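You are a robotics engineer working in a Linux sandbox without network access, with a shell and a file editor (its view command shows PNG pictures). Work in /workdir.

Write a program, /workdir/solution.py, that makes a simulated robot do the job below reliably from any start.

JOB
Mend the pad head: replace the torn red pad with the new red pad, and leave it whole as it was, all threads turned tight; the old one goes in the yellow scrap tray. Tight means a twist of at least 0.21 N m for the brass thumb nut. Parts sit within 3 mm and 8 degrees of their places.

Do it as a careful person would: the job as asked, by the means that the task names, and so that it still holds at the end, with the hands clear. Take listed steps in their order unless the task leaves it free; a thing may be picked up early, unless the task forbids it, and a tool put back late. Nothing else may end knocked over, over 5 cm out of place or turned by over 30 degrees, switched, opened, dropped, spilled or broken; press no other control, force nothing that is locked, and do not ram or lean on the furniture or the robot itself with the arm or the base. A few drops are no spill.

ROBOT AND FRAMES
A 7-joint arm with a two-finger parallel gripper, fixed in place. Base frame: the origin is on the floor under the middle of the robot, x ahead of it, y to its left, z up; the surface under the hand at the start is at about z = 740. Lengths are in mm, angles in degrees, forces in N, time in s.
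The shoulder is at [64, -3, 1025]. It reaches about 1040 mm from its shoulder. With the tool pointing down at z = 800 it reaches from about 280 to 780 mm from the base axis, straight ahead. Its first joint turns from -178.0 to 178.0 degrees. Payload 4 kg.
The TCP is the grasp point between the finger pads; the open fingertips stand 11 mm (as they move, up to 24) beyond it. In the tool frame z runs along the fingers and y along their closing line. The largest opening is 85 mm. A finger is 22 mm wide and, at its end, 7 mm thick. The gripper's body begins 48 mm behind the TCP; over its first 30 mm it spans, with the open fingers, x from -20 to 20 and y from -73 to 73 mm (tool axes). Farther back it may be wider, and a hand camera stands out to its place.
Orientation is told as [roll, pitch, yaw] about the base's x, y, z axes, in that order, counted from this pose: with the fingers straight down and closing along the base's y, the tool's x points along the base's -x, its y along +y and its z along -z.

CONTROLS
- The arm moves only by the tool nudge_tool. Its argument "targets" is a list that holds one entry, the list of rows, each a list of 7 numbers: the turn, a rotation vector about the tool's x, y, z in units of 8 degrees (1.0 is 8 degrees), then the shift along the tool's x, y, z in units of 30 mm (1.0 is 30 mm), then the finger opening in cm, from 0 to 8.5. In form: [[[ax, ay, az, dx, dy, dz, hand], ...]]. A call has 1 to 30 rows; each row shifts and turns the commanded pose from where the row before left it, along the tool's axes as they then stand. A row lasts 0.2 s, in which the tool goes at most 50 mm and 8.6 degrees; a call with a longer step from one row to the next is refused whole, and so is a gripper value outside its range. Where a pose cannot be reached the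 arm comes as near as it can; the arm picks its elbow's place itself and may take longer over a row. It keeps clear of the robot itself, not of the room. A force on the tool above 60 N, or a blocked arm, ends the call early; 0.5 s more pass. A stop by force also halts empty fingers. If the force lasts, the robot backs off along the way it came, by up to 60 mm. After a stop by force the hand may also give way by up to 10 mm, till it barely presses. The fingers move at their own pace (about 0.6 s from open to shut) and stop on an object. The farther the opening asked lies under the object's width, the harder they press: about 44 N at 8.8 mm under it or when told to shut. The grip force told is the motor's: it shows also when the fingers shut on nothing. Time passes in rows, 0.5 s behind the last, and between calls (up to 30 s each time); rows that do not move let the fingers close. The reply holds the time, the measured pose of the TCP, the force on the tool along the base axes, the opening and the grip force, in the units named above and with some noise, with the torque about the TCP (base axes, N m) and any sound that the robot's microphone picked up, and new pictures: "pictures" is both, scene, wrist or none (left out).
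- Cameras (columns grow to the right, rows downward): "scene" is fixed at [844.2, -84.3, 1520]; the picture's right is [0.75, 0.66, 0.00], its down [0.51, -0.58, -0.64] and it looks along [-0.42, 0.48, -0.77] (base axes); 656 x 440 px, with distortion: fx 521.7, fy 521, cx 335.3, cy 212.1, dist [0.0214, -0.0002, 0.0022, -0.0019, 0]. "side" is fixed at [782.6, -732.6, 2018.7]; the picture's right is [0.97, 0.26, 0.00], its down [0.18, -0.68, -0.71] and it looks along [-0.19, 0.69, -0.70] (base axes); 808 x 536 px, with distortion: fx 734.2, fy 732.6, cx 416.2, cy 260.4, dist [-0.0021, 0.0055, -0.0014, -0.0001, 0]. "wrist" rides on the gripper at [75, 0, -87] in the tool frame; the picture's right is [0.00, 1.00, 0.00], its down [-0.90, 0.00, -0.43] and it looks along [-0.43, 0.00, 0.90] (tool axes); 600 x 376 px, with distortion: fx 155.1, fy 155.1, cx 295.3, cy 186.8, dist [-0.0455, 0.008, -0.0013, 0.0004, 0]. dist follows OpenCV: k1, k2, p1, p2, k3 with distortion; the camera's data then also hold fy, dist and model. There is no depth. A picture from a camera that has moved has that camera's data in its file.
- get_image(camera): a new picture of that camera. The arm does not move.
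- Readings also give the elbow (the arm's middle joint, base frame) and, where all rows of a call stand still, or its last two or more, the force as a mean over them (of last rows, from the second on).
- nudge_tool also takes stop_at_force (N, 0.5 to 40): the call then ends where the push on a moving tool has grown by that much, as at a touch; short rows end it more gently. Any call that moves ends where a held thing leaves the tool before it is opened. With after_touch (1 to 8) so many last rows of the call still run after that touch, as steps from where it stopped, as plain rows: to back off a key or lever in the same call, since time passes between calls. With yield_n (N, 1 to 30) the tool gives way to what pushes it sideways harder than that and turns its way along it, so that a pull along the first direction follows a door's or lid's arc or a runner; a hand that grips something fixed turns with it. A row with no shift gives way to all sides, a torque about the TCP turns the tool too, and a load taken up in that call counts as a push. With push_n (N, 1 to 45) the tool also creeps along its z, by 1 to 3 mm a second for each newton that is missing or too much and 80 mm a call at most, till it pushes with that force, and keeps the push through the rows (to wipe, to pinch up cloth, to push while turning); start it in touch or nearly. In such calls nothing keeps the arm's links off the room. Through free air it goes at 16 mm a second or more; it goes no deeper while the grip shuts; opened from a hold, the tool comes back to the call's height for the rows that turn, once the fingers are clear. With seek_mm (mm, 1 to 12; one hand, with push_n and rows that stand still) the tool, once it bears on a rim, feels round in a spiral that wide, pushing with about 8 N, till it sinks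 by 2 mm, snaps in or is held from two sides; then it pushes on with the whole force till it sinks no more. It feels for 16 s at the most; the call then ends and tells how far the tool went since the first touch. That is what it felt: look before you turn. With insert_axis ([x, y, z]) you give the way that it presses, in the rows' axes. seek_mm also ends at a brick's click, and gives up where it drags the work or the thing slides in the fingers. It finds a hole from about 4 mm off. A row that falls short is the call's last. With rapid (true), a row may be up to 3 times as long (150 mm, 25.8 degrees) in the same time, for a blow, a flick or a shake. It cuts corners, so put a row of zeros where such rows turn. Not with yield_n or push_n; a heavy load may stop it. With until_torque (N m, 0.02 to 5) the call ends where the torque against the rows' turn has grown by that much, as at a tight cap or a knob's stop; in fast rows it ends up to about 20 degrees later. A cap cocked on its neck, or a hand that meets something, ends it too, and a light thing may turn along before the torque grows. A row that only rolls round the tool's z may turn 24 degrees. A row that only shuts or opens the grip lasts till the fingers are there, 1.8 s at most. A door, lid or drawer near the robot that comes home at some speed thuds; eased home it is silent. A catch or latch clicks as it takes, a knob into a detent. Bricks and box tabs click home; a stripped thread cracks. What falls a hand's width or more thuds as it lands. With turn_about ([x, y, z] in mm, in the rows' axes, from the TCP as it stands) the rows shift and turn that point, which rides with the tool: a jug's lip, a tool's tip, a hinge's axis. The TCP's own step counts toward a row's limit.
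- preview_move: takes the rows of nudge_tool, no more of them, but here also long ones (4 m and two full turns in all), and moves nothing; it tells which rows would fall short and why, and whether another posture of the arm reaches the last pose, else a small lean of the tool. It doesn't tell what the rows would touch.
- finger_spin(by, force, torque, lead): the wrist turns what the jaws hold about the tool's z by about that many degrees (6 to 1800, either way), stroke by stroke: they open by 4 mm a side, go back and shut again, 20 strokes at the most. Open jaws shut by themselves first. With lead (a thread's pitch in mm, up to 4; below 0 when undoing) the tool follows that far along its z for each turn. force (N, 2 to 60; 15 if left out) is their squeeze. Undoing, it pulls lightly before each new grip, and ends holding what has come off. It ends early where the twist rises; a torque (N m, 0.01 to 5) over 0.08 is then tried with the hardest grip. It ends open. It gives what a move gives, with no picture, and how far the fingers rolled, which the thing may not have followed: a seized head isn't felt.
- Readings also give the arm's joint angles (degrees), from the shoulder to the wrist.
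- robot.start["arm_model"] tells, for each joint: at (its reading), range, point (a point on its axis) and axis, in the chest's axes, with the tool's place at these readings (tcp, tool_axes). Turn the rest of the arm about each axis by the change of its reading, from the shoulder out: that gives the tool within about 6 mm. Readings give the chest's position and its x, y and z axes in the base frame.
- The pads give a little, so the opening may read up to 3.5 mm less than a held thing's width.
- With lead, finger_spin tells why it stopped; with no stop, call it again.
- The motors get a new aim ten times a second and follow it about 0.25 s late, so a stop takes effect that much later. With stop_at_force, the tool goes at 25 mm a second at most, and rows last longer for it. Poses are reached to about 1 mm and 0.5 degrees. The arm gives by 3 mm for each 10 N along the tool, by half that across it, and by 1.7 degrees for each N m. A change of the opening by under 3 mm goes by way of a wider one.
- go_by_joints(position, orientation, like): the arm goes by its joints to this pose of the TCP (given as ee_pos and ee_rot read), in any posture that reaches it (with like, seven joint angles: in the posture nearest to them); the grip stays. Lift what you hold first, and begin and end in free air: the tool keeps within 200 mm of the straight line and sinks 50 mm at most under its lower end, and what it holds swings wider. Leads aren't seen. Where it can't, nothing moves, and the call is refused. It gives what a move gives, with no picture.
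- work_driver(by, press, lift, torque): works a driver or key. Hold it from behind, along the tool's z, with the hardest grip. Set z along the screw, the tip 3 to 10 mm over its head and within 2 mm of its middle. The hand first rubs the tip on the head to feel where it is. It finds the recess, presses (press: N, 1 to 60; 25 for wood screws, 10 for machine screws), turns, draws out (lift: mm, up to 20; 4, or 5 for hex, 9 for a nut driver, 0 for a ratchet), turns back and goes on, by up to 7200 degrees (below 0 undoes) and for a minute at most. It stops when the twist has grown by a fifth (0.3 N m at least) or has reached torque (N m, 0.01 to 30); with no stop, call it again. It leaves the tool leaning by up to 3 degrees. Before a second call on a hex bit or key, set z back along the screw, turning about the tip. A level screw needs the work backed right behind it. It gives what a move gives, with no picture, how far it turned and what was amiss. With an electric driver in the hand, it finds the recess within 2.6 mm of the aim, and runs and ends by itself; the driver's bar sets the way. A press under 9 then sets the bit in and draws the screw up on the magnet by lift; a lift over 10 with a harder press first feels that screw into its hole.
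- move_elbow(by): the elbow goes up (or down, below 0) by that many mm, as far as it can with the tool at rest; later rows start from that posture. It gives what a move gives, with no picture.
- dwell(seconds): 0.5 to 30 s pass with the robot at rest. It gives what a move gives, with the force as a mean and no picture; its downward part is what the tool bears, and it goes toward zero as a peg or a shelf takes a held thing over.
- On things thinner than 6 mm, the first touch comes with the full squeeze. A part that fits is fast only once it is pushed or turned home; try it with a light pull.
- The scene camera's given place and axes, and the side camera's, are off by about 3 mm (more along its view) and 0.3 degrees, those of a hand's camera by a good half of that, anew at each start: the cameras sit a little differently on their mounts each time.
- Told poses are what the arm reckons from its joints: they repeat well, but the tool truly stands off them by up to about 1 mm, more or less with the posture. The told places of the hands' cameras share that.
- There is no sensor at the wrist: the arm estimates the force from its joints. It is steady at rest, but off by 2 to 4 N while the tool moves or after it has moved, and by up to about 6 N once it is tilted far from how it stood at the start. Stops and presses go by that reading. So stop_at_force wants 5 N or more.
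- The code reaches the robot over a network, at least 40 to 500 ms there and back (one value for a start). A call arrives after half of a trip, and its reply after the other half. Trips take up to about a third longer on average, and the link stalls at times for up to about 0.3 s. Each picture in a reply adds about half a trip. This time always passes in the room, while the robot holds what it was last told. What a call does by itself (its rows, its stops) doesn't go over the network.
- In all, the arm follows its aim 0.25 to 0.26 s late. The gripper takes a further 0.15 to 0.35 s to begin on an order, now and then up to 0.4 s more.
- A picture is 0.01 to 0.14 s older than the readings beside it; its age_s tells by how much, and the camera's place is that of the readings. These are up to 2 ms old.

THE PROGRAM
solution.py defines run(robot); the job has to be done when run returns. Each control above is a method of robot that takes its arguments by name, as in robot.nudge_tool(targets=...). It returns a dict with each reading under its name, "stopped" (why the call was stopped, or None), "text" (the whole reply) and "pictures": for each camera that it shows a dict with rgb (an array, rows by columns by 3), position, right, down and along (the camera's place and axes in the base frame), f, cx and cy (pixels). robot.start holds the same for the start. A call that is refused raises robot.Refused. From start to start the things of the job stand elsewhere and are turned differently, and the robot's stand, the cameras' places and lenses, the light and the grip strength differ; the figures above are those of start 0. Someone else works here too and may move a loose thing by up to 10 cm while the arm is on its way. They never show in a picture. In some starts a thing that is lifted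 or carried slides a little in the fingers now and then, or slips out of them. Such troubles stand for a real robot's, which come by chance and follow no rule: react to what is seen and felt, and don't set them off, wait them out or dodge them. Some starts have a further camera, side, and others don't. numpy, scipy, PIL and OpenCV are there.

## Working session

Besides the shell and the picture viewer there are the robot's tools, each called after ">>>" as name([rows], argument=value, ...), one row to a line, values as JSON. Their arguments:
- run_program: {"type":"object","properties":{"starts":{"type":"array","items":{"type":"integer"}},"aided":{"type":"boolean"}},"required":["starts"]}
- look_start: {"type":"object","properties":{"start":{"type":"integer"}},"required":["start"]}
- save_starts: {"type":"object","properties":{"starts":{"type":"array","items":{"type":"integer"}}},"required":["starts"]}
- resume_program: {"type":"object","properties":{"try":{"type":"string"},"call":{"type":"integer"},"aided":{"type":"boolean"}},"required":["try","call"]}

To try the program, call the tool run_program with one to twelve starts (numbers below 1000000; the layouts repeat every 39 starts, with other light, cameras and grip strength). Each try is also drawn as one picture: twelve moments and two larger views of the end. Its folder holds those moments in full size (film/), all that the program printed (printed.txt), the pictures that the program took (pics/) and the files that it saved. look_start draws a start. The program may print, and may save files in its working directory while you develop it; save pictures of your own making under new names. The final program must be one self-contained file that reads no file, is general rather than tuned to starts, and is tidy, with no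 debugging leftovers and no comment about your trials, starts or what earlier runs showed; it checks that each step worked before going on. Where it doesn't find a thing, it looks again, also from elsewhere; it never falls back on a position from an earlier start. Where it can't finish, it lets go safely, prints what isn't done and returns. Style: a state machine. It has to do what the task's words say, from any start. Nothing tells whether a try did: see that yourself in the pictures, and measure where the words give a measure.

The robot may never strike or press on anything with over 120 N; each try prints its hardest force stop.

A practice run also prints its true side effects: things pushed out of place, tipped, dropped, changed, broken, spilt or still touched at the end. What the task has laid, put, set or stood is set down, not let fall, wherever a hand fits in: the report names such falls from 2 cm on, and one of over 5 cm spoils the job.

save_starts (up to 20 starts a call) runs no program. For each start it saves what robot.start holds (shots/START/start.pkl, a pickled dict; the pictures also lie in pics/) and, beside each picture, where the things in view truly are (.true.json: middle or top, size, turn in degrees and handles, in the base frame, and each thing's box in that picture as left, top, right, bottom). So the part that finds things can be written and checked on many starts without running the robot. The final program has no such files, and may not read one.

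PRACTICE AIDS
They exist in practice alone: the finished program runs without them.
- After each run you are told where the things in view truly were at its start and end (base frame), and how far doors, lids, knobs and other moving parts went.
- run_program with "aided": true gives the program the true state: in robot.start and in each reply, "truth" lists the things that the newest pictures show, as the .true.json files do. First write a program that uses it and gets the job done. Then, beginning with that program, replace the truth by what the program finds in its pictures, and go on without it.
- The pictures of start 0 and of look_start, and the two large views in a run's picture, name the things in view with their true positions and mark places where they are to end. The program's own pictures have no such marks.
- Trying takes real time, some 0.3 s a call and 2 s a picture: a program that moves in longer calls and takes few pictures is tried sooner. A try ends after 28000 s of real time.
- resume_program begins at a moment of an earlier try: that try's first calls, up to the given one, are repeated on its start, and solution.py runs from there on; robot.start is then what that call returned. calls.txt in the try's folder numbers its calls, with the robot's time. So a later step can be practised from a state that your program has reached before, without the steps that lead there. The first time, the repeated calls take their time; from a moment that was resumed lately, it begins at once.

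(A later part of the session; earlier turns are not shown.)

```bash
cd /workdir; cat src/c_vision.py src/d_arm.py
```

```text
# ---------------------------------------------------------------- seeing

def is_green(rgb):
    red, green, blue = np.moveaxis(rgb, -1, 0)
    return (green > 1.13 * red) & (green > 1.05 * blue) & (green > 22)


def white_balance(rgb):
    """Gains that give the table top the same green in every camera."""
    rgb = rgb.astype(np.float32)
    table = rgb[is_green(rgb) & (rgb[..., 1] > 30)]
    return np.array([49, 71, 50]) / np.median(table, axis=0) if len(table) > 500 else np.ones(3)


def colour_classes(raw, gains):
    raw = cv2.GaussianBlur(raw, (0, 0), 0.6)
    rgb = raw * gains
    red, green, blue = np.moveaxis(np.where(raw.max(-1, keepdims=True) > 250, raw, rgb), -1, 0)
    glare = raw[..., 0] > 245
    return np.select(
        [is_green(rgb),
         (red > 1.7 * green) & (red > 1.7 * blue) & (red > 35),
         (blue < np.where(glare, 0.82, 0.62) * np.minimum(red, green)) & (red > 40),
         (red < 0.66 * blue) & (blue > 45),
         rgb.max(-1) < 62,
         blue > 0.79 * red],
        [GREEN, RED, YELLOW, BLUE, UNSEEN, PALE], OTHER).astype(np.uint8)


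def sample(image, pixels):
    """The image's values at pixels of any array shape; zero outside of it."""
    flat = np.clip(pixels.reshape(-1, 2), -9, 9999).astype(np.float32)
    grid = np.resize(flat, (len(flat) // 1024 + 1, 1024, 2))
    values = cv2.remap(image, grid, None, cv2.INTER_LINEAR)
    return values.ravel()[:len(flat)].reshape(pixels.shape[:-1])


class View:
    """One picture, freed of distortion, with its camera and the colour class of each pixel."""

    def __init__(self, picture, gains):
        self.focal = np.array([picture["f"], picture.get("fy", picture["f"])])
        self.centre = np.array([picture["cx"], picture["cy"]]) - 0.5
        matrix = np.vstack([np.column_stack([np.diag(self.focal), self.centre]), (0, 0, 1)])
        raw = np.asarray(picture["rgb"], np.float32)
        maps = cv2.initUndistortRectifyMap(matrix, np.array(picture.get("dist", [0.0] * 5)), None,
                                           matrix, raw.shape[1::-1], cv2.CV_32FC1)
        raw = cv2.remap(raw, *maps, cv2.INTER_CUBIC)
        self.rgb = (raw * gains).astype(np.float32)
        self.classes = colour_classes(raw, gains)
        self.hidden = np.zeros(self.classes.shape, np.uint8)
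        self.camera = np.eye(4)
        self.camera[:3] = np.column_stack([picture[k] for k in ("right", "down", "along", "position")])

    def corrected(self, correction):
        view = copy.copy(self)
        view.camera = self.camera @ correction
        return view

    def project(self, points):
        local = (points - self.camera[:3, 3]) @ self.camera[:3, :3]
        return self.centre + self.focal * local[..., :2] / np.maximum(local[..., 2:], 5.0)

    def paint(self, image, points, value):
        hull = cv2.convexHull(np.round(self.project(points) * 8).astype(np.int32))
        cv2.fillConvexPoly(image, hull, value, shift=3)

    def hide(self, points):
        self.paint(self.hidden, points, 1)
        self.paint(self.classes, points, UNSEEN)

    def shows(self, points):
        """The share of the points that lie in the picture and not behind the robot."""
        return float(sample(np.float32(self.classes != UNSEEN), self.project(points)).mean())


class Finder:
    """Rates poses of a shape by the colours that it would cover, and searches for the best.

    Pixels that the known other things account for neither count for a pose nor against it.
    """

    COMPASS = np.array([np.cos(np.radians(np.arange(7, 360, 22.5))),
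                        np.sin(np.radians(np.arange(7, 360, 22.5)))])
    RINGS, SHARES, HALO = np.array([0.35, 0.68, 0.92]), np.array([0.28, 0.38, 0.34]), 1.12

    def __init__(self, shape, views, others, table):
        self.shape, self.views, self.table = shape, views, table
        self.size = np.ptp(np.vstack(shape.bodies)[:, 0])
        self.random = np.random.default_rng(0)
        self.evidence = []
        for view in views:
            expected = np.full_like(view.classes, UNSEEN)
            drawn = [(place(thing.pose, patch.points), patch.colour)
                     for thing in others for patch in thing.shape.patches]
            for points, colour in sorted(drawn, key=lambda item: item[0][:, 2].max()):
                view.paint(expected, points, colour)
            self.evidence.append([self._weigh(view.classes, expected, patch) for patch in shape.patches])

    @staticmethod
    def _weigh(classes, expected, patch):
        own = classes == patch.colour
        taken = cv2.dilate(np.uint8(expected == patch.colour), np.ones((3, 3), np.uint8)) > 0
        wrong = ~own & ~np.isin(classes, patch.also + (UNSEEN,))
        return cv2.GaussianBlur(np.float32(own & ~taken) - np.float32(wrong), (0, 0), 0.8)

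    def rate(self, poses):
        """About 1 where the shape fills an area of its colours, 0 or less where it doesn't."""
        total = np.zeros(len(poses))
        for view, maps in zip(self.views, self.evidence):
            for patch, evidence in zip(self.shape.patches, maps):
                points = place(poses, patch.points)
                extremes = (view.project(points) @ self.COMPASS).argmax(1)
                middle = points.mean(1, keepdims=True)
                first = np.take_along_axis(points, extremes[..., None], 1) - middle
                second = np.roll(first, -1, axis=1)
                areas = np.linalg.norm(np.cross(first, second), axis=-1) + 1e-6
                rim = np.stack([first + (second - first) * share for share in (0.12, 0.5, 0.88)])
                inside = sum(share * sample(evidence, view.project(middle + ring * rim))
                             for ring, share in zip(self.RINGS, self.SHARES))
                beyond = np.maximum(sample(evidence, view.project(middle + self.HALO * rim)), 0)
                total += patch.weight * ((inside - 0.6 * beyond).mean(0) * areas).sum(1) / areas.sum(1)
        return total / (len(self.views) * sum(patch.weight for patch in self.shape.patches))

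    def quality(self, pose):
        """The rating of a pose, counted over those views that can show it."""
        points = place(pose, np.vstack([ring * patch.points + (1 - ring) * patch.points.mean(0)
                                        for patch in self.shape.patches for ring in self.RINGS]))
        shown = sum(view.shows(points) for view in self.views)
        return float(self.rate(pose[None])[0]) * len(self.views) / max(shown, 0.4 * len(self.views))

    def _possible(self, poses):
        lowest = place(poses, np.vstack(self.shape.bodies))[..., 2].min(1)
        return poses[(lowest > self.table - 7) & (poses[:, 2, 2] > np.cos(np.radians(self.shape.lean)))]

    def polish(self, poses, tumbled=False):
        """Improves on the given poses by ever smaller random steps."""
        pivot = frame(*np.vstack(self.shape.bodies).mean(0))
        shift = 5 + self.size / 15
        spread = np.array([shift, shift, 4, 9, 9, 12] if tumbled else [shift, shift, 0, 0, 0, 12])
        for shrink in 0.78 ** np.arange(12):
            steps = self.random.normal(size=(200, 6)) * spread * shrink * self.random.random((200, 1))
            parents = poses[self.random.integers(len(poses), size=200)]
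            children = parents @ pivot @ motion(2 * steps) @ inverse(pivot)
            poses = np.concatenate([poses, self._possible(children)])
            poses = poses[np.argsort(-self.rate(poses))[:10]]
        return poses[0]

    def search(self, spots, tumbled=False, yaws=(-180, 180)):
        """The best pose over the given spots (x, y): upright on the table, or lying anyhow."""
        key = self.shape.patches[0].points.mean(0)
        heights = np.arange(8, 90, 14) if tumbled else key[2:]
        anchors = np.vstack([np.column_stack([spots, np.full(len(spots), self.table + height)])
                             for height in heights])
        votes = sum(sample(maps[0], view.project(anchors)) for view, maps in zip(self.views, self.evidence))
        odds = np.maximum(votes, 1e-3) ** 2
        anchors = self.random.choice(anchors, 5000, p=odds / odds.sum())
        poses = motion(np.outer(self.random.uniform(*yaws, len(anchors)), [0, 0, 0, 0, 0, 1]))
        if tumbled:
            leans = self.random.choice([5, 25, 90], (len(poses), 1))
            poses = poses @ motion(self.random.normal(size=(len(poses), 6)) * leans * [0, 0, 0, 1, 1, 0])
        poses[:, :3, 3] = anchors - poses[:, :3, :3] @ key
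        poses = self._possible(poses)
        poses = poses[np.argsort(-self.rate(poses))]
        found = []
        while len(poses) and len(found) < 4:
            near = np.linalg.norm(poses[:, :3, 3] - poses[0, :3, 3], axis=1) < 30 + self.size / 8
            found.append(self.polish(poses[near][:10], tumbled))
            poses = poses[~near]
        return found[int(self.rate(np.array(found)).argmax())]


def outline_points(view, shape, pose):
    """For each outline, its visible points in the shape's frame and their normals in the picture."""
    for outline in shape.outlines:
        if outline.mix is None:
            continue
        world = place(pose, outline.points)
        covered = view.hidden.copy()
        for other in shape.outlines:
            solid = np.ptp(other.points[:, 2]) > 0
            if solid and place(pose, other.points)[:, 2].mean() > world[:, 2].mean():
                view.paint(covered, place(pose, other.points), 1)
        covered[[0, -1]] = covered[:, [0, -1]] = 1
        clear = np.float32(cv2.dilate(covered, np.ones((5, 5), np.uint8)) == 0)
        pixels = view.project(world)
        ring = cv2.convexHull(np.float32(pixels), returnPoints=False)[:, 0]
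        ring = np.r_[ring, ring[0]]
        sides = np.diff(pixels[ring], axis=0)
        lengths = np.linalg.norm(sides, axis=1) + 1e-9
        marks = np.r_[0, np.cumsum(lengths)]
        stations = np.linspace(0, marks[-1], int(np.clip(marks[-1] / 2, 12, 160)), endpoint=False)
        side = np.searchsorted(marks, stations, side="right") - 1
        points = np.column_stack([np.interp(stations, marks, axis) for axis in outline.points[ring].T])
        normals = sides[side, ::-1] * (1, -1) / lengths[side, None]
        keep = sample(clear, view.project(place(pose, points))) > 0.99
        yield outline, points[keep], normals[keep]


def match_edges(view, shape, pose, span):
    """Pairs outline points with the best edge within `span` pixels across the outline.

    Gives the points, their normals, the edges' pixels and whether each edge is distinct.
    """
    offsets = np.arange(-span - 1.5, span + 1.51, 0.5)
    matches = []
    for outline, points, normals in outline_points(view, shape, pose):
        pixels = view.project(place(pose, points))
        image = view.rgb @ np.float32(outline.mix)
        across = pixels[:, None] + offsets[:, None] * normals[:, None]
        profile = sum(sample(image, across + k * normals[:, None, ::-1] * (1, -1)) for k in (-1, 0, 1)) / 3
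        drop = profile[:, :-4] - profile[:, 4:]
        crest = drop[:, 1:-1] >= np.maximum(drop[:, :-2], drop[:, 2:])
        best = (crest * drop[:, 1:-1] * np.exp(-0.5 * (offsets[3:-3] / span) ** 2)).argmax(1) + 1
        before, peak, after = (drop[np.arange(len(drop)), best + k] for k in (-1, 0, 1))
        fine = np.clip(0.25 * (after - before) / np.maximum(2 * peak - before - after, 1e-3), -0.5, 0.5)
        edges = pixels + (offsets[best + 2] + fine)[:, None] * normals
        matches.append((points, normals, edges, (peak > 9) & (peak >= np.maximum(before, after))))
    return [np.concatenate(column) for column in zip(*matches)]


def fit_edges(shape, views, pose, freedom, camera_freedom=(0,) * 6, spans=(6, 4, 2.5, 1.5)):
    """Moves a pose, within about `freedom` (shifts and turns), till its outlines lie on edges.

    Gives the pose, the share of the outline that found an edge, and the cameras' correction.
    """
    scale = np.r_[freedom, camera_freedom, 0.2]
    free = scale > 0
    state = np.zeros(free.sum())

    def unpack(values):
        full = np.zeros(len(scale))
        full[free] = values * scale[free]
        return pose @ motion(full[:6]), motion(full[6:12]), full[12]

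    def misses(values):
        moved, correction, swell = unpack(values)
        return np.concatenate([
            (((view.corrected(correction).project(place(moved, points)) - edges) * normals).sum(1) + swell)[distinct]
            for view, (points, normals, edges, distinct) in zip(views, matches)])

    for span in spans:
        matches = [match_edges(view.corrected(unpack(state)[1]), shape, unpack(state)[0], span)
                   for view in views]
        for tolerance in (span / 2, span / 4):
            weights = 1.5 / np.sqrt(1 + (misses(state) / tolerance) ** 2)
            state = least_squares(lambda values: np.r_[weights * misses(values), values], state,
                                  method="lm", max_nfev=60).x
    support = (np.abs(misses(state)) < 1).sum() / max(sum(len(match[0]) for match in matches), 20)
    return unpack(state)[0], float(support), unpack(state)[1]


# ---------------------------------------------------------------- the robot

class Setback(Exception):
    """A step didn't work; it may be tried again."""


class Arm:
    """Turns poses of the hand into rows for nudge_tool, and keeps the newest readings."""

    ROLL_LIMIT = 158.0
    TOOL_SIGNS = np.array([-1, 1, -1, -1, 1, -1])

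    def __init__(self, robot):
        self.robot = robot
        self.read(robot.start)
        self.aim, self.opening = self.pose, min(self.width, 85.0)
        self.load, self.hold = None, None
        model = robot.start["arm_model"]
        joints = np.array(model["point"])
        self.shoulder = robot.start["chest position"] + np.r_[joints[0, :2], joints[1, 2]]
        self.span = np.linalg.norm(joints[[3, 5]] - joints[[1, 3]], axis=1).sum() - 12
        self.hand_length = np.linalg.norm(joints[5] - model["tcp"])

    def read(self, reply):
        roll, pitch, yaw = reply["ee_rot"]
        self.pose = frame(*reply["ee_pos"], yaw, pitch, roll)
        self.reply, self.width = reply, reply["width"]

    def wrist(self, pose):
        return pose[:3, 3] + self.hand_length * pose[:3, 2]

    def swing(self, pose):
        return bearing(self.wrist(pose) - self.shoulder)

    def roll_at(self, pose):
        """What the last joint would read at a pose."""
        return wrap(self.reply["joint angles"][6] + yaw_of(pose) - yaw_of(self.pose)
                    - self.swing(pose) + self.swing(self.pose))

    def reaches(self, pose):
        outward = self.wrist(pose) - self.shoulder
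        return (np.linalg.norm(outward[:2]) > 250 and np.linalg.norm(outward) < self.span
                and abs(self.roll_at(pose)) < self.ROLL_LIMIT)

    def line(self, start, end, stride):
        """Poses along a straight way; the hand turns the way round that its last joint allows."""
        turn = self.roll_at(end) - self.roll_at(start) + wrap(self.swing(end) - self.swing(start))
        first, last = (step_between(np.eye(4), pose @ frame(yaw=-yaw_of(pose))) for pose in (start, end))
        count = int(max(distance(start, end) / stride,
                        np.hypot(turn, np.linalg.norm(last[3:] - first[3:])) / 7)) + 1
        return [motion(first + share * (last - first)) @ frame(yaw=yaw_of(start) + share * turn)
                for share in np.arange(1, count + 1) / count]

    def follow(self, poses, **options):
        """Goes through the poses, a row for each. Tells whether a touch ended the way."""
        for index in range(0, len(poses), 30):
            start, batch = self.aim, poses[index:index + 30]
            steps = [step_between(a, b) * self.TOOL_SIGNS for a, b in zip([start] + batch, batch)]
            rows = [np.r_[step[3:] / 8, step[:3] / 30, self.opening / 10].round(6).tolist() for step in steps]
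            self.read(self.robot.nudge_tool(targets=[rows], **options))
            stop, text = self.reply["stopped"], self.reply["text"]
            short = "out of reach" in text
            if stop and "row's line" in text:
                way = batch[-1][:3, 3] - start[:3, 3]
                self.aim = shifted(start, way * (way @ (self.pose - start)[:3, 3]) / max(way @ way, 1e-6))
            else:
                self.aim = self.pose if stop or short else batch[-1]
            if self.load:
                self.load.pose = self.pose @ self.hold
                if self.reply["grip_force"] < 3:
                    lost, self.load = self.load, None
                    raise Setback(f"the {lost.name} slipped out of the fingers")
            if short or (stop and not {"stop_at_force", "seek_mm"} & set(options)):
                raise Setback(f"the arm stopped short: {stop or 'out of reach'}")
            if stop:
                return True
        return False

    def move(self, goal, stride=30.0):
        self.follow(self.line(self.aim, goal, stride) + [goal])

    def feel(self, goal, force=8.0, stride=4.5):
        """Moves straight to the goal unless something is met first; tells whether it was."""
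        return self.follow(self.line(self.aim, goal, stride), stop_at_force=force)

    def trim(self):
        """Makes the next move take up most of what the hand stands off its aim; tells if that is little."""
        miss = step_between(self.aim, self.pose)
        self.aim = self.aim @ motion(0.7 * miss)
        return np.abs(miss[:3]).max() < 0.35 and np.abs(miss[3:]).max() < 0.25

    def settle(self, goal, rounds=2):
        for _ in range(rounds):
            self.move(goal)
            if self.trim():
                break

    def set_fingers(self, opening):
        self.opening = min(opening, 85.0)
        self.follow([self.aim] * 2)

    def stroke(self, opening, turn, rise=0.0):
        """Sets the fingers, then rolls the hand about its own axis while it rises."""
        self.opening = opening
        count = int(abs(turn) / 23.9) + 1
        self.follow([self.aim @ frame(z=rise * share, yaw=turn * share)
                     for share in np.r_[0:count + 1, count] / count])

    def rest_elbow(self):
        self.read(self.robot.move_elbow(by=150))


class Eyes:
    """Takes pictures and masks the robot in them."""

    def __init__(self, arm):
        self.arm = arm
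        self.gains = {name: white_balance(picture["rgb"])
                      for name, picture in arm.robot.start["pictures"].items()}
        self.correction = np.eye(4)

    def wrist(self, hide_load=True):
        arm = self.arm
        arm.follow([arm.aim], pictures="wrist")
        view = View(arm.reply["pictures"]["wrist"], self.gains["wrist"]).corrected(self.correction)
        return self._masked(view, hand_blocks(arm.width)[:7], hide_load)

    def fixed(self):
        arm, views = self.arm, []
        joints = [arm.shoulder, np.array(arm.reply["elbow"]), arm.wrist(arm.pose)]
        girth = block(90, 90, -45, 45)
        for name in sorted(set(self.gains) - {"wrist"}):
            view = View(arm.robot.get_image(camera=name)["pictures"][name], self.gains[name])
            for first, second in zip(joints, joints[1:]):
                view.hide(np.vstack([first + girth, second + girth]))
            views.append(self._masked(view, hand_blocks(arm.width), True))
        return views

    def _masked(self, view, blocks, hide_load):
        for body in blocks:
            view.hide(place(self.arm.pose, body))
        if hide_load and self.arm.load:
            view.hide(place(self.arm.load.pose, self.arm.load.skin))
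        return view
```

```bash
cd /workdir; cat src/e_bench.py; cat src/z_dev.py; cat build.py
```

```text
# ---------------------------------------------------------------- planning on the bench

@dataclass
class Grasp:
    """The hand's pose in a part's frame, and how wide the fingers stand on their way there."""
    grip: Grip
    offset: np.ndarray
    opening: float


def grasp_offset(grip, spin=0.0, pitch=0.0, along=0.0):
    """The hand's pose in a part's frame; a pitched hand keeps its fingers' lower corners as high."""
    slope = np.sin(np.radians(pitch))
    return (frame(x=along, yaw=spin) @ frame(x=-6 * slope, z=grip.tips + 11 * abs(slope), pitch=pitch)
            @ frame(z=finger_reach(grip.width)))


class Bench:
    """What stands where on the table, and the grasps, ways and places that this leaves free."""

    CELL, EXTENT = 4.0, 500.0

    def __init__(self, arm):
        self.arm = arm
        self.table = TABLE_GUESS
        self.things = []
        self.head, self.corner, self.room = None, None, None

    def add(self, name, shape, pose):
        self.things.append(Thing(name, shape, pose))
        return self.things[-1]

    def others(self, thing=None):
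        return [other for other in self.things if other not in (thing, self.arm.load)]

    def finder(self, shape, views, thing=None):
        return Finder(shape, views, self.others(thing), self.table)

    def lies_flat(self, pose):
        return tilt_of(pose) < 6 and abs(pose[2, 3] - self.table) < 2.5

    def set_table(self, height):
        for thing in self.things:
            thing.pose = thing.seat = raised(thing.pose, height - self.table)
        self.table = height

    def map_free_room(self, views):
        """Notes for each place on the table how far the bare green reaches round it."""
        self.corner = self.head.pose[:2, 3] - self.EXTENT
        x, y = np.meshgrid(*(np.arange(low, low + 2 * self.EXTENT, self.CELL) for low in self.corner))
        points = np.stack([x, y, np.full_like(x, self.table)], -1)
        bare = np.uint8(np.any([sample(np.float32(view.classes == GREEN), view.project(points)) > 0.9
                                for view in views], axis=0))
        self.room = cv2.distanceTransform(cv2.medianBlur(bare, 3), cv2.DIST_L2, 5) * self.CELL

    def gap(self, points, ignoring=None):
        return min((thing.gap_to(points) for thing in self.others(ignoring)), default=np.inf)

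    def hand_gap(self, pose, opening, ignoring=None):
        """The room between the hand and the things; none where it would meet the table."""
        points = place(pose, hand_skin(round(opening)))
        return self.gap(points, ignoring) if points[:, 2].min() > self.table + 0.5 else -1.0

    def workable(self, pose, openings, ignoring=None):
        """The least room that the hand has at a pose and over it, or -1 if it can't get there."""
        above = pose @ frame(z=35)
        if tilt_of(pose) > 52 or not all(map(self.arm.reaches, (pose, above, raised(above, 25)))):
            return -1.0
        return min([self.hand_gap(pose, opening, ignoring) for opening in openings]
                   + [self.hand_gap(above, max(openings), ignoring)])

    def route(self, goal, opening):
        """Corner poses of a way to the goal: up, across as low as is clear, and down."""
        arm = self.arm
        skin = hand_skin(round(opening))
        if arm.load:
            skin = np.vstack([skin, place(arm.hold, arm.load.skin)])
        options = []
        for height in max(arm.aim[2, 3], goal[2, 3]) + np.arange(0, 160, 8):
            ends = [raised(pose, height - pose[2, 3]) for pose in (arm.aim, goal)]
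            room = np.inf
            for pose in ends[:1] + arm.line(*ends, 14):
                points = place(pose, skin)
                room = min(room, self.gap(points), points[:, 2].min() - self.table)
                if room < 0:
                    break
            options.append((room, ends))
            if room > 9:
                break
        return max(options, key=lambda option: option[0])[1] + [goal]

    def viewpoint(self, target, along, across, height):
        """A pose to look from, drawn toward the robot till it is clear and within reach."""
        pose = frame(*target[:2], self.table + height, yaw_of(self.head.pose)) @ frame(along, across)
        for _ in range(40):
            if self.arm.reaches(pose) and self.hand_gap(pose, self.arm.opening) > 8:
                break
            outward = (pose[:3, 3] - self.arm.shoulder) * (1, 1, 0)
            radius = np.linalg.norm(outward)
            pose = shifted(pose, outward / radius * (-10 if radius > 420 else 10) + (0, 0, 3))
        return pose

    def best_grasp(self, part):
        """The most upright and central grasp that leaves the hand room."""
        options = []
        length = np.ptp(part.skin[:, 0])
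        for grip in part.shape.grips:
            spins = np.arange(0, 360, 360 / part.shape.symmetry if grip.squares else 15)
            alongs = (0, -0.15 * length, 0.15 * length, -0.3 * length, 0.3 * length) if length > 100 else (0,)
            for spin, pitch, along, spare in itertools.product(spins, range(-60, 61, 10), alongs, (18, 10)):
                offset = grasp_offset(grip, spin, pitch, along)
                pose = part.pose @ offset
                if tilt_of(pose) < 52:
                    cost = (0.7 * abs(pitch) + 0.01 * pitch ** 2 + 0.012 * tilt_of(pose) ** 2 + 0.6 * abs(along)
                            + 25 * (not grip.squares) + 18 - spare
                            + abs(self.arm.roll_at(pose) - self.arm.roll_at(self.head.pose)) / 60)
                    options.append((cost, Grasp(grip, offset, grip.width + spare)))
        best, least = None, np.inf
        for cost, grasp in sorted(options, key=lambda option: option[0]):
            if cost >= least:
                break
            room = self.workable(part.pose @ grasp.offset, (grasp.grip.width, grasp.opening), part)
            cost += 7 * max(5 - room, 0)
            if room > 0 and cost < least:
                best, least = grasp, cost
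        if best is None:
            raise Setback(f"the hand finds no room to take the {part.name}")
        return best

    def find_spot(self, part, hold):
        """The nearest bare place where a part, held so, can be put by and taken up again."""
        grip = part.shape.grips[0]
        openings = (grip.width + 18,)
        near = (part.seat if part.spot is None else part.spot)[:2, 3]
        booked = [thing for thing in self.others(part) if thing.spot is not None]
        centres = place(self.head.pose, np.pad(spots_round(np.zeros(2), 400, 10), ((0, 0), (0, 1))))[:, :2]
        facing = yaw_of(self.head.pose) + (yaw_of(hold) if part.shape.symmetry > 2 else 0)
        options = []
        for turn in (0, 180, -90, 90, -45, 45):
            pose = frame(z=self.table, yaw=facing + turn)
            sole = place(pose, part.skin[part.skin[:, 2] == 0])[:, :2]
            room = sample(self.room, (centres[:, None] + sole - self.corner) / self.CELL).min(1)
            costs = np.linalg.norm(centres - near, axis=1) + 6 * np.maximum(34 - room, 0) + 40 * (turn != 0)
            options += [(cost, pose, centre) for cost, centre in zip(costs[room > 14], centres[room > 14])]
        for _, pose, centre in sorted(options, key=lambda option: option[0]):
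            pose = shifted(pose, (*centre, 0))
            skin = place(pose, part.skin)
            if (all(thing.gap_to(skin, thing.spot) > 28 for thing in booked) and self.gap(skin, part) > 26
                    and all(self.workable(pose @ offset, openings, part) > 6
                            for offset in (inverse(hold), grasp_offset(grip)))):
                return pose
        raise Setback(f"there is no free place for the {part.name}")

    def find_tray_place(self, tray, part, hold):
        """Where to set a part down in the tray; the hand leans outward if it must, to reach."""
        outward = frame(yaw=bearing(tray.pose[:3, 3] - self.arm.shoulder))
        facing = yaw_of(self.head.pose) + yaw_of(hold)
        options = itertools.product((0, -14, 14, -28, 28), (0, -13, 13), range(-165, 180, 15), range(0, 41, 5))
        for x, y, turn, lean in sorted(options, key=lambda o: np.hypot(o[0], o[1]) + abs(o[2]) / 8 + 4 * o[3]):
            pose = outward @ frame(pitch=-lean) @ inverse(outward) @ frame(yaw=facing + turn)
            pose[:3, 3] = place(tray.pose, [(x, y, TRAY_FLOOR - place(pose, part.skin)[:, 2].min())])[0]
            if (tray.gap_to(place(pose, part.skin)) > 8
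                    and self.workable(pose @ inverse(hold), (self.arm.width + 14,)) > 5):
                return pose
        raise Setback("the hand can't get into the tray")


# ================= development logging (not part of the final file)
import pickle, time, traceback, base64, zlib
np.set_printoptions(precision=2, suppress=True, linewidth=250)
_LOG = []
def log(*a):
    with open('log.txt', 'a') as f: print(*a, file=f)
def six(p): return np.r_[p[:3, 3], Rotation.from_matrix(p[:3, :3]).as_euler('ZYX', degrees=True)]
_STD = ('time_s','ee_pos','ee_rot','ft_force','wrist_torque','width','grip_force','joint angles','elbow','chest position','chest axes','mean force','truth')
class Spy:
    def __init__(s, robot, n=0): s.r = robot; s.start = robot.start; s.Refused = robot.Refused; s.n = n; s.truth = []; s.pics = 0
    def __getattr__(s, name):
        def call(**kw):
            try: rep = getattr(s.r, name)(**kw)
            except Exception as e:
                s.n += 1; log(f'  #{s.n} {name} REFUSED {e}'); raise
            s.n += 1
            ex = ' | '.join(l for l in rep['text'].split('\n') if not l.startswith('joints allow') and l.split(':')[0] not in _STD)[:260]
            k = {a: b for a, b in kw.items() if a != 'targets'}
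            if 'ee_pos' in rep:
                j = rep['joint angles']
                log(f"  #{s.n} {name[:5]}{len(kw['targets'][0]) if 'targets' in kw else ''} {k or ''} t{rep['time_s']} p{rep['ee_pos']} r{rep['ee_rot']} F{rep.get('mean force', rep['ft_force'])} Tz{rep['wrist_torque'][2]} w{rep['width']} g{rep['grip_force']} j3 {j[2]} j7 {j[6]} {ex}")
            else: log(f'  #{s.n} {name} {k}')
            for t in rep.get('truth') or []:
                line = f"{t['name']} {t.get('centre', t.get('top'))} yaw {t.get('yaw')} tilt {t.get('tilt')} z {t.get('foot_top_z')}"
                if line not in s.truth: s.truth.append(line); log('      T', line)
            return rep
        return call
_fit = fit_edges
def fit_edges(shape, views, pose, *a, **k):
    out = _fit(shape, views, pose, *a, **k)
    name = [n for n, v in globals().items() if v is shape][0]
    log(f'    fit {name} n{len(views)} sup {out[1]:.2f} step {step_between(pose, out[0])} -> {six(out[0])}' + (f' cam {step_between(np.eye(4), out[2])}' if len(a) > 1 else ''))
    return out
_q = Finder.quality
def _quality(s, pose):
    q = _q(s, pose); log(f'    quality {[n for n, v in globals().items() if v is s.shape][0]} {q:.2f} {six(pose)}'); return q
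Finder.quality = _quality
_bg = Bench.best_grasp
def _best(s, part):
    g = _bg(s, part); log(f'    grasp {g.grip} {six(g.offset)} open {g.opening}'); return g
Bench.best_grasp = _best
_ch = Job.check_hold
def _check(s):
    h = s.arm.hold; _ch(s)
    if s.arm.hold is not h: log(f'    SLID {s.part.name} {step_between(h, s.arm.hold)}'); _LOG.append(f'slid {s.part.name}')
Job.check_hold = _check
_SHAPES = dict(PAD=PAD, NUT=NUT, PLATE=PLATE, COVER=COVER, HEAD=HEAD, TRAY=TRAY, LEAFLET=LEAFLET)
def _dump(job, state):
    things = job.bench.things
    def enc(v):
        if isinstance(v, Thing): return ('T', things.index(v)) if v in things else None
        if isinstance(v, State): return ('S', v.name)
        if isinstance(v, Shape): return ('H', [n for n, x in _SHAPES.items() if x is v][0])
        if isinstance(v, (list, tuple)): return ('L', [enc(x) for x in v])
        return v
    def d(o): return {k: enc(v) for k, v in vars(o).items() if k not in ('robot', 'arm', 'eyes', 'bench', 'reply')}
    return dict(state=state, n=job.robot.n, job=d(job), arm=d(job.arm), eyes=d(job.eyes), bench=d(job.bench), things=[d(t) for t in things])
def _load(robot, s):
    things = [Thing.__new__(Thing) for _ in s['things']]
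    def dec(v):
        if isinstance(v, tuple): return {'T': lambda x: things[x], 'S': lambda x: State[x], 'H': lambda x: _SHAPES[x], 'L': lambda x: [dec(y) for y in x]}[v[0]](v[1])
        return v
    def mk(o, d): vars(o).update({k: dec(v) for k, v in d.items()}); return o
    for t, d in zip(things, s['things']): mk(t, d)
    job, arm, eyes, bench = (mk(c.__new__(c), s[k]) for c, k in ((Job, 'job'), (Arm, 'arm'), (Eyes, 'eyes'), (Bench, 'bench')))
    job.robot = arm.robot = robot; job.arm = eyes.arm = bench.arm = arm; job.eyes = eyes; job.bench = bench; arm.read(robot.start)
    return job
def _wrap(name):
    f = getattr(Job, name.lower())
    def g(s):
        part = s.part.name if s.moves else ''
        log(f"== {name} {part} call {s.robot.n} t {s.arm.reply['time_s']} cpu {time.process_time():.0f}")
        with open('states.pkl', 'ab') as fh: pickle.dump(zlib.compress(pickle.dumps(_dump(s, name))), fh)
        if STOP_AT and STOP_AT(s, name): return State.END
        try: return f(s)
        except (Setback, s.robot.Refused) as e:
            log(f'!! {name}: {e}'); _LOG.append(f'{name}#{s.robot.n}: {e}'); raise
    setattr(Job, name.lower(), g)
for _s in State:
    if _s is not State.END: _wrap(_s.name)
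RESUME = None
STOP_AT = None
def run(robot):
    try:
        if RESUME:
            s = pickle.loads(zlib.decompress(base64.b64decode(RESUME))); _load(Spy(robot, s['n']), s).run(State[s['state']])
        else: Job(Spy(robot)).run()
    except Exception:
        log(traceback.format_exc()); print(traceback.format_exc()[-700:])
    print('; '.join(_LOG)[:700])
"""build.py final | dev [extra.py ...] [resume RUN CALL]"""
import sys,glob,pickle,zlib,base64
s=''.join(open(f).read() for f in sorted(glob.glob('/workdir/src/[a-y]_*.py')))
a=sys.argv[1:]
if a[0]=='dev':
    s+=open('/workdir/src/z_dev.py').read()
    if 'resume' in a:
        k=a.index('resume'); f=open(f'/workdir/runs/{a[k+1]}/states.pkl','rb'); blob=None
        try:
            while True:
                b=pickle.load(f); st=pickle.loads(zlib.decompress(b))
                if st['n']==int(a[k+2]) and blob is None: blob=b; print('resume at',st['state'])
        except EOFError: pass
        s+=f'RESUME = {base64.b64encode(blob)!r}\n'
    for x in a[1:]:
        if x.endswith('.py'): s+=open(x).read()
open('/workdir/solution.py','w').write(s); compile(s,'solution.py','exec'); print(len(s.split('\n')),'lines')
```

```bash
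cd /workdir; cat src/f_job.py
```

```text
# ---------------------------------------------------------------- the job

FLAT, TUMBLED, IN_HAND = (5, 5, 0, 0, 0, 10), (5, 5, 4, 8, 8, 10), (4, 1, 3, 2, 8, 4)
STROKE, LOOSE_JAWS, TIGHT_TWIST = 286.0, 39.0, 0.38

State = enum.Enum("State", "SURVEY MEASURE PLAN NEXT FIND_TORN LOCATE PICK UNSCREW LIFT PARK SCRAP "
                           "FIT SCREW TIGHTEN CHECK RECOVER GIVE_UP RETREAT END")


class Job:
    """The state machine: each state is the method of its name, which gives the next state.

    `moves` lists what is left to do, each entry a part and the state that puts it down.
    """

    MOST_TRIES = 12

    def __init__(self, robot):
        self.robot = robot
        self.arm = Arm(robot)
        self.eyes = Eyes(self.arm)
        self.bench = Bench(self.arm)
        self.tray = self.cover = self.plate = self.new_pad = self.torn_pad = None
        self.nuts, self.pads, self.moves = [], [], None
        self.tries, self.regrips, self.true_hold, self.trouble = 0, 0, False, None

    @property
    def part(self):
        return self.moves[0][0]

    @property
    def destination(self):
        return self.moves[0][1]

    def run(self, state=State.SURVEY):
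        while state is not State.END:
            try:
                state = getattr(self, state.name.lower())()
            except (Setback, self.robot.Refused) as trouble:
                self.trouble = str(trouble)
                self.tries += 1
                state = {State.GIVE_UP: State.RETREAT, State.RETREAT: State.END}.get(
                    state, State.RECOVER if self.tries < self.MOST_TRIES else State.GIVE_UP)
        self.report()

    def report(self):
        goals = {State.PARK: "taken off", State.SCRAP: "put in the tray", State.FIT: "fitted"}
        if self.moves is None:
            print(f"Not done: nothing was taken apart, because {self.trouble}.")
        elif self.moves:
            print(f"Stopped, because {self.trouble}. Not done:",
                  "; ".join(f"{part.name} not {goals[goal]}" for part, goal in self.moves))
        else:
            print("Done: the new pad is in, both nuts are tight, the cover is on, the torn pad is in the tray.")

    # ------------------------------------------------------------ shared steps

    def travel(self, goal, opening=None):
        arm = self.arm
        arm.opening = arm.opening if opening is None else opening
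        corners = self.bench.route(goal, arm.opening)
        arm.follow([pose for start, end in zip([arm.aim] + corners, corners)
                    for pose in arm.line(start, end, 22 if arm.load else 38) + [end]])

    def look(self, target, *offsets, height=112):
        """Wrist views of a place, from the given offsets along and across the head."""
        views = []
        for along, across in offsets:
            self.travel(self.bench.viewpoint(target, along, across, height), None if self.arm.load else 85)
            views.append(self.eyes.wrist())
        return views

    def look_closely(self, pose):
        return self.look(pose[:3, 3], (115, 0), (60, -70), (0, 0),
                         height=105 + max(pose[2, 3] - self.bench.table, 0) / 2)

    def review(self, views):
        """Finds those loose things again that no longer lie where they were."""
        for thing in self.bench.others(self.part):
            if (thing is self.tray or thing.shape.grips) and self.bench.lies_flat(thing.pose):
                finder = self.bench.finder(thing.shape, views, thing)
                before = finder.quality(thing.pose)
                if before < (0.7 if thing is self.tray else 0.15):
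                    pose = finder.search(spots_round(thing.pose[:3, 3], 220))
                    if finder.quality(pose) > max(before + 0.2, 0.3):
                        thing.pose = thing.twin_near(pose, thing.pose)

    def pinpoint(self, part, views, near):
        """The pose of a part that lies near the given one, and how much of its outline bears that out."""
        finder = self.bench.finder(part.shape, views, part)
        spots = spots_round(near[:3, 3], 50 + finder.size / 2, 5)
        spins = range(0, 90, 15) if part.shape is PAD else (0,)
        guesses = [near] + [guess @ frame(yaw=spin) for guess in (finder.search(spots), finder.search(spots, True))
                            for spin in spins]
        fits = []
        for guess in guesses:
            pose, support, _ = fit_edges(part.shape, views, guess, TUMBLED)
            flat = self.bench.lies_flat(pose)
            if flat:
                pose, support, _ = fit_edges(part.shape, views, levelled(pose, self.bench.table), FLAT)
            quality = finder.quality(pose)
            fits.append((support + 0.5 * quality + 0.05 * flat, pose, support * (quality > 0.1)))
        _, pose, support = max(fits, key=lambda fit: fit[0])
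        return part.twin_near(pose, part.pose), support

    def check_hold(self):
        """Looks at the held part, and notes how it lies if it has slid in the fingers."""
        arm, part = self.arm, self.arm.load
        view = self.eyes.wrist(hide_load=False)
        pose, support, _ = fit_edges(part.shape, [view], part.pose, IN_HAND, spans=(3, 2, 1.5))
        if support < 0.6:
            guess = Finder(part.shape, [view], [], self.bench.table).polish(part.pose[None], True)
            fits = [fit_edges(part.shape, [view], start, IN_HAND, spans=(10, 6, 4, 2.5, 1.5))
                    for start in (part.pose, guess)]
            pose = max([(pose, support + 0.1)] + fits, key=lambda fit: fit[1])[0]
        points = np.vstack([np.zeros((1, 3)), match_edges(view, part.shape, part.pose, 1)[0]])
        moved = view.project(place(pose, points)) - view.project(place(part.pose, points))
        if np.percentile(np.linalg.norm(moved, axis=1), 70) > 1.0:
            arm.hold, self.true_hold = inverse(arm.pose) @ pose, False

    def take(self, part, grip):
        """Closes the fingers on a part and makes sure that they have it."""
        arm = self.arm
        arm.set_fingers(grip.width - grip.squeeze)
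        if arm.reply["grip_force"] < 3 or not -4 < arm.width - grip.width < 3:
            raise Setback(f"the fingers didn't close on the {part.name}")

    def let_go(self):
        arm, part = self.arm, self.part
        arm.load = None
        arm.set_fingers(max(arm.width, arm.opening) + 14)
        arm.move(arm.aim @ frame(z=part.height + 8), 12)

    def set_down(self, pose):
        """Lowers the held part till it bears, and lets it go. Tells whether it bore where expected."""
        arm = self.arm
        goal = pose @ inverse(arm.hold)
        arm.move(raised(goal, 22))
        if not (arm.feel(raised(goal, 5)) or arm.feel(raised(goal, -15), 6, 1.5)):
            raise Setback(f"nothing bears the {self.part.name}")
        as_expected = abs(arm.pose[2, 3] - goal[2, 3]) < 3
        self.let_go()
        return as_expected

    def is_threaded(self, part):
        offset = step_between(part.seat, part.pose)
        return part.shape is NUT and np.hypot(*offset[:2]) < 3 and offset[2] < THREAD_START - PLATE_TOP + 2.5

    def wound(self, nut, roll):
        """The hand's pose on a nut that sits on its stud, with the last joint at the given angle."""
        pose = raised(nut.seat, nut.pose[2, 3] - nut.seat[2, 3]) @ grasp_offset(NUT.grips[0])
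        return pose @ frame(yaw=roll - self.arm.roll_at(pose))

    def finish_move(self):
        self.moves.pop(0)
        return State.NEXT

    # ------------------------------------------------------------ getting to know the bench

    def survey(self):
        arm, bench = self.arm, self.bench
        bench.things.clear()
        views = [self.eyes.wrist()] + self.eyes.fixed()

        def find(name, shape, spots, least, **options):
            finder = bench.finder(shape, views)
            pose = finder.search(spots, **options)
            if finder.quality(pose) < least:
                raise Setback(f"the {name} isn't seen")
            return bench.add(name, shape, pose)

        head = bench.head = find("pad head", HEAD, spots_round(arm.shoulder, 900), 0.15)
        head.pose = head.twin_near(head.pose, frame(yaw=arm.swing(head.pose) - 90))
        centre, facing = head.pose[:3, 3], yaw_of(head.pose)
        offsets = sorted([(-220, -100), (130, -100)], key=lambda o: distance(head.pose @ frame(*o), arm.pose))
        views += self.look(centre, *offsets, height=230 + 15 * self.tries)
        self.tray = find("scrap tray", TRAY, spots_round(centre, 550), 0.4)
        leaflet = find("leaflet", LEAFLET, spots_round(centre, 550), -1, yaws=(facing - 60, facing + 60))
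        leaflet.pose, support, _ = fit_edges(LEAFLET, views, leaflet.pose, (15, 15, 0, 0, 0, 4),
                                             spans=(16, 12, 8, 5, 3))
        if bench.finder(LEAFLET, views, leaflet).quality(leaflet.pose) < 0.5:
            bench.things.remove(leaflet)
        self.new_pad = find("new pad", PAD, spots_round(centre, 600), 0.15)
        bench.map_free_room(views)
        return State.MEASURE

    def measure(self):
        """Finds the head's height by touching a nut, then its place and the wrist camera's own
        error from views with the hand turned both ways."""
        arm, bench, head = self.arm, self.bench, self.bench.head
        views = self.look(head.pose[:3, 3], (130, 0), (-85, 0))
        head.pose = fit_edges(HEAD, views, head.pose, (8, 8, 4, 0, 0, 3), spans=(9, 6, 4, 2))[0]
        touch = head.pose @ frame(STUDS[0], 0, PLATE_TOP + 16 + finger_reach(10))
        self.travel(raised(touch, 30), 10)
        arm.settle(raised(touch, 12), 1)
        if not arm.feel(raised(touch, -10), 6, 1.2) or abs(arm.pose[2, 3] - touch[2, 3]) > 8:
            raise Setback("the nut isn't felt where it is seen")
        arm.follow([arm.aim])
        bench.set_table(head.pose[2, 3] + arm.pose[2, 3] - touch[2, 3])
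        head.pose = levelled(head.pose, bench.table)
        arm.move(raised(touch, 30))
        for yaw, along, across in ((0, 0, 0), (0, 0, -75), (180, 0, 75), (180, -85, 0), (180, 0, 0), (180, 130, 0)):
            self.travel(head.pose @ frame(yaw=yaw) @ frame(along, across, 98), 85)
            views.append(self.eyes.wrist())
        head.pose, support, correction = fit_edges(HEAD, views, head.pose, (4, 4, 0, 0, 0, 2),
                                                   (2, 2, 3, 0.17, 0.17, 0.17), (7, 5, 3, 2, 1.5))
        if support < 0.55:
            raise Setback("the pad head doesn't look as it should")
        self.eyes.correction = correction
        return State.PLAN

    def plan(self):
        bench, head = self.bench, self.bench.head.pose
        self.cover = bench.add("dust cover", COVER, head @ frame(z=PLATE_TOP))
        self.plate = bench.add("clamp plate", PLATE, head @ frame(z=PLATE_SEAT))
        self.nuts = [bench.add("thumb nut", NUT, head @ frame(x, 0, PLATE_TOP)) for x in STUDS]
        self.pads = [bench.add("pad", PAD, head @ frame(x, 0, PAD_SEAT)) for x in POCKETS]
        self.torn_pad = self.pads[0]
        self.torn_pad.name = "torn pad"
        for part in (self.plate, self.cover, *self.nuts):
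            part.spot = bench.find_spot(part, inverse(grasp_offset(part.shape.grips[0])))
        layers = [self.cover, *self.nuts, self.plate]
        self.moves = ([(part, State.PARK) for part in layers] + [(self.torn_pad, State.SCRAP)]
                      + [(part, State.FIT) for part in [self.new_pad] + layers[::-1]])
        return State.NEXT

    def next(self):
        self.tries = self.regrips = 0
        if not self.moves:
            return State.RETREAT
        return {self.torn_pad: State.FIND_TORN, self.new_pad: State.LOCATE}.get(self.part, State.PICK)

    def find_torn(self):
        """Sees which pocket of the open head holds the red pad."""
        views = self.look(self.bench.head.pose[:3, 3], (60, 0))
        seats = np.array([pad.seat for pad in self.pads])
        redness = Finder(PAD, views, [], self.bench.table).rate(seats)
        for pad, seat in zip(self.pads, seats[np.argsort(-redness)]):
            pad.pose = pad.seat = seat
        self.new_pad.seat = self.torn_pad.seat
        return State.PICK

    def locate(self):
        """Looks for the part where it was last known, then ever more widely."""
        part, bench = self.part, self.bench
        guess = part.pose
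        for radius in (0, 200, 600):
            if radius:
                centre = (part if radius < 300 else bench.head).pose[:3, 3]
                views = self.look(centre, (50 - radius / 2, -80), (50 + radius / 3, -20), height=220)
                views += self.eyes.fixed()
                self.review(views)
                finder = bench.finder(part.shape, views, part)
                guess = max((finder.search(spots_round(centre, radius), tumbled) for tumbled in (False, True)),
                            key=finder.quality)
            pose, support = self.pinpoint(part, self.look_closely(guess), guess)
            if support > 0.3 and np.linalg.norm((pose - guess)[:2, 3]) > 45:
                pose, support = self.pinpoint(part, self.look_closely(pose), pose)
            if support > 0.5:
                part.pose = pose
                return State.PICK
        self.tries += 2
        raise Setback(f"the {part.name} isn't seen")

    # ------------------------------------------------------------ taking a part up

    def pick(self):
        arm, bench, part = self.arm, self.bench, self.part
        if self.is_threaded(part):
            return State.UNSCREW
        grasp = bench.best_grasp(part)
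        standoff = frame(z=part.height - grasp.grip.tips + 14)
        self.travel(part.pose @ grasp.offset @ standoff, grasp.opening)
        if part.pose is not part.seat:
            pose, support, _ = fit_edges(part.shape, [self.eyes.wrist()], part.pose, FLAT)
            if support < 0.45 or distance(pose, part.pose) > 6:
                raise Setback(f"the {part.name} isn't where it was")
            part.pose = pose
        goal = part.pose @ grasp.offset
        arm.trim()
        arm.settle(goal @ standoff @ frame(z=-6), 1)
        if arm.feel(goal @ frame(z=2)):
            raise Setback(f"the fingers met something at the {part.name}")
        arm.follow([arm.aim])
        arm.trim()
        arm.move(goal)
        self.take(part, grasp.grip)
        flat = bench.lies_flat(part.pose)
        if flat:
            part.pose = fit_edges(part.shape, [self.eyes.wrist()], part.pose, FLAT, spans=(3, 2, 1.5))[0]
        if part.shape.symmetry > 2:
            part.pose = part.twin_near(part.pose, arm.pose)
        arm.load, arm.hold = part, inverse(arm.pose) @ part.pose
        self.true_hold = flat and grasp.grip.squares and np.linalg.norm(grasp.offset[:2, 3]) < 1
        return State.LIFT

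    def unscrew(self):
        """Undoes a nut stroke by stroke, till it follows a light pull."""
        arm, nut, grip = self.arm, self.part, NUT.grips[0]
        goal = self.wound(nut, -STROKE / 2)
        self.travel(raised(goal, 28), LOOSE_JAWS + 6)
        arm.trim()
        if arm.feel(raised(goal, 2)):
            raise Setback("the fingers met something at the nut")
        arm.settle(goal)
        self.take(nut, grip)
        for _ in range(14):
            arm.stroke(grip.width - grip.squeeze, STROKE, LEAD * STROKE / 360)
            rest, height = arm.aim, arm.pose[2, 3]
            nut.pose = arm.pose @ inverse(grasp_offset(grip))
            arm.move(raised(rest, 2.5))
            if arm.pose[2, 3] > height + 1.3:
                arm.load, arm.hold = nut, inverse(grasp_offset(grip))
                self.true_hold = False
                return State.LIFT
            arm.move(rest)
            arm.stroke(LOOSE_JAWS, -STROKE)
        raise Setback("the nut doesn't come off")

    def lift(self):
        arm, part = self.arm, self.part
        if arm.feel(raised(arm.aim, part.shape.entry + 14), 16, 3):
            arm.move(raised(arm.aim, -1))
            self.let_go()
            raise Setback(f"the {part.name} is stuck")
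        if self.destination is State.FIT and not self.true_hold and self.regrips < 4:
            return State.PARK
        return self.destination

    # ------------------------------------------------------------ putting a part down

    def park(self):
        """Puts the held part by on the table, for later or to take it up better."""
        arm, bench, part = self.arm, self.bench, self.part
        self.check_hold()
        for _ in range(3):
            spot = part.spot = bench.find_spot(part, arm.hold)
            self.travel(raised(spot @ inverse(arm.hold), 48))
            self.check_hold()
            self.review([self.eyes.wrist()] + self.eyes.fixed())
            part.spot = bench.find_spot(part, arm.hold)
            if np.abs(step_between(spot, part.spot)).max() < 8:
                break
        else:
            raise Setback(f"there is no free place for the {part.name}")
        if not self.set_down(part.spot):
            raise Setback(f"the {part.name} didn't come to rest as expected")
        part.pose = levelled(part.pose, bench.table)
        if self.destination is State.PARK:
            return self.finish_move()
        self.regrips += 1
        return State.PICK

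    def scrap(self):
        arm, bench, part, tray = self.arm, self.bench, self.part, self.tray
        views = self.eyes.fixed() + self.look(tray.pose[:3, 3], (40, -70), (110, 0), height=115)
        self.review(views)
        finder = bench.finder(TRAY, views, tray)
        tray.pose = finder.polish(tray.pose[None])
        if finder.quality(tray.pose) < 0.5:
            raise Setback("the scrap tray isn't seen")
        self.check_hold()
        pose = bench.find_tray_place(tray, part, arm.hold)
        self.travel(raised(pose @ inverse(arm.hold), 46))
        if bench.finder(TRAY, [self.eyes.wrist()], tray).quality(tray.pose) < 0.6:
            raise Setback("the scrap tray isn't where it was")
        self.set_down(pose)
        finder = bench.finder(PAD, self.look(pose[:3, 3], (0, 0), (90, 0)), part)
        part.pose = finder.polish(levelled(pose, bench.table + TRAY_FLOOR)[None], True)
        middle = place(inverse(tray.pose) @ part.pose, [(0, 0, 20)])[0]
        if finder.quality(part.pose) < 0.15 or (np.abs(middle) > (55, 40, 36)).any():
            raise Setback("the torn pad isn't seen in the tray")
        return self.finish_move()

    def fit(self):
        """Lowers the held part into its place, feeling round for it if it bears on the rim."""
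        arm, part = self.arm, self.part
        seat = raised(part.seat, THREAD_START - PLATE_TOP) if part.shape is NUT else part.seat
        goal = seat @ inverse(arm.hold)
        entry = part.shape.entry
        self.travel(raised(goal, 44 if part in (self.plate, self.cover) else 20))
        self.check_hold()
        if not self.true_hold and self.regrips < 4:
            return State.PARK
        goal = seat @ inverse(arm.hold)
        arm.trim()
        arm.settle(raised(goal, arm.pose[2, 3] - goal[2, 3] - 3), 1)
        if arm.feel(raised(goal, entry + 8)):
            raise Setback(f"the {part.name} met something over its place")

        def is_home():
            arm.follow([arm.aim])
            return arm.pose[2, 3] - goal[2, 3] < 1.4

        for _ in range(2):
            for height in (7, 5, 3.5, 2.5, 2, 1.5):
                arm.move(raised(goal, entry + height))
                if arm.trim() and height < 4:
                    break
            arm.feel(raised(goal, entry - 3), 5, 0.8) or arm.feel(raised(goal, -3), 6, 1.2)
            if not is_home():
                arm.follow([arm.aim] * 3, push_n=8, seek_mm=3)
            if is_home():
                break
        else:
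            arm.move(raised(goal, entry + 20), 5)
            raise Setback(f"the {part.name} doesn't go into its place")
        if part.shape is NUT:
            return State.SCREW
        self.let_go()
        return State.CHECK

    def screw(self):
        """Spins the nut down most of its thread, with a grip that would slip before it does harm."""
        arm, nut, grip = self.arm, self.part, NUT.grips[0]
        arm.load = None
        arm.set_fingers(LOOSE_JAWS)
        travel = THREAD_START - PLATE_TOP
        nut.pose = raised(nut.seat, travel)
        arm.stroke(LOOSE_JAWS, STROKE / 2 - arm.roll_at(arm.aim))
        arm.settle(self.wound(nut, STROKE / 2), 3)
        sink = LEAD * STROKE / 360
        for count in range(int(travel / sink) - 1):
            push = 1.5 if count == 0 else 0.0
            if push:
                self.take(nut, grip)
                arm.move(raised(arm.aim, -push))
            arm.stroke(grip.width - 5.5, -STROKE, -sink)
            arm.stroke(LOOSE_JAWS, STROKE, push)
            nut.pose = raised(nut.pose, -sink)
        return State.TIGHTEN

    def tighten(self):
        arm, nut = self.arm, self.part
        arm.stroke(LOOSE_JAWS, 60 - arm.roll_at(arm.aim))
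        for _ in range(4):
            nut.pose = raised(nut.seat, 1.5)
            arm.settle(self.wound(nut, arm.roll_at(arm.aim)), 3)
            arm.read(self.robot.finger_spin(by=720, force=20, torque=TIGHT_TWIST, lead=LEAD))
            arm.aim, arm.opening = arm.pose, arm.width
            tight = "torque asked" in arm.reply["text"]
            if tight:
                break
        nut.pose = nut.seat
        arm.move(raised(arm.aim, 30), 12)
        if not tight:
            raise Setback("the nut doesn't get tight")
        return State.CHECK

    def check(self):
        """Sees from three sides whether the part sits in its place."""
        part = self.part
        pose, support, _ = fit_edges(part.shape, self.look_closely(part.seat), part.seat, (2, 2, 2, 2, 2, 2),
                                     spans=(4, 2.5, 1.5))
        offset = step_between(part.seat, pose)
        if support < 0.4 or np.linalg.norm(offset[:3]) > 2 or tilt_of(pose) > 3:
            raise Setback(f"the {part.name} doesn't sit in its place")
        part.pose, part.spot = part.seat, None
        return self.finish_move()

    # ------------------------------------------------------------ trouble, and the end

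    def recover(self):
        arm = self.arm
        if self.moves is None:
            arm.move(raised(arm.aim, max(self.bench.table + 280 - arm.aim[2, 3], 0)))
            swing = arm.swing(arm.aim) + (25 * self.tries if self.tries % 2 else -25 * self.tries)
            arm.move(frame(*arm.shoulder[:2], arm.aim[2, 3], swing) @ frame(420, yaw=-90))
            return State.SURVEY if self.tries < 6 else State.GIVE_UP
        if arm.load:
            arm.feel(raised(arm.aim, 20), 16)
            return State.PARK
        arm.set_fingers(arm.width + 20)
        arm.feel(arm.aim @ frame(z=30), 16)
        return State.LOCATE

    def give_up(self):
        """Sets down whatever is held, on a free place if there is one."""
        arm = self.arm
        if arm.load:
            try:
                self.travel(raised(self.bench.find_spot(arm.load, arm.hold) @ inverse(arm.hold), 30))
            finally:
                arm.feel(raised(arm.aim, self.bench.table - arm.aim[2, 3]), 6, 2)
                self.let_go()
        return State.RETREAT

    def retreat(self):
        arm = self.arm
        arm.feel(raised(arm.aim, 20), 16)
        if self.moves is not None:
            self.travel(self.bench.viewpoint(self.bench.head.pose[:3, 3], 0, -150, 250), 85)
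        return State.END


def run(robot):
    Job(robot).run()
```

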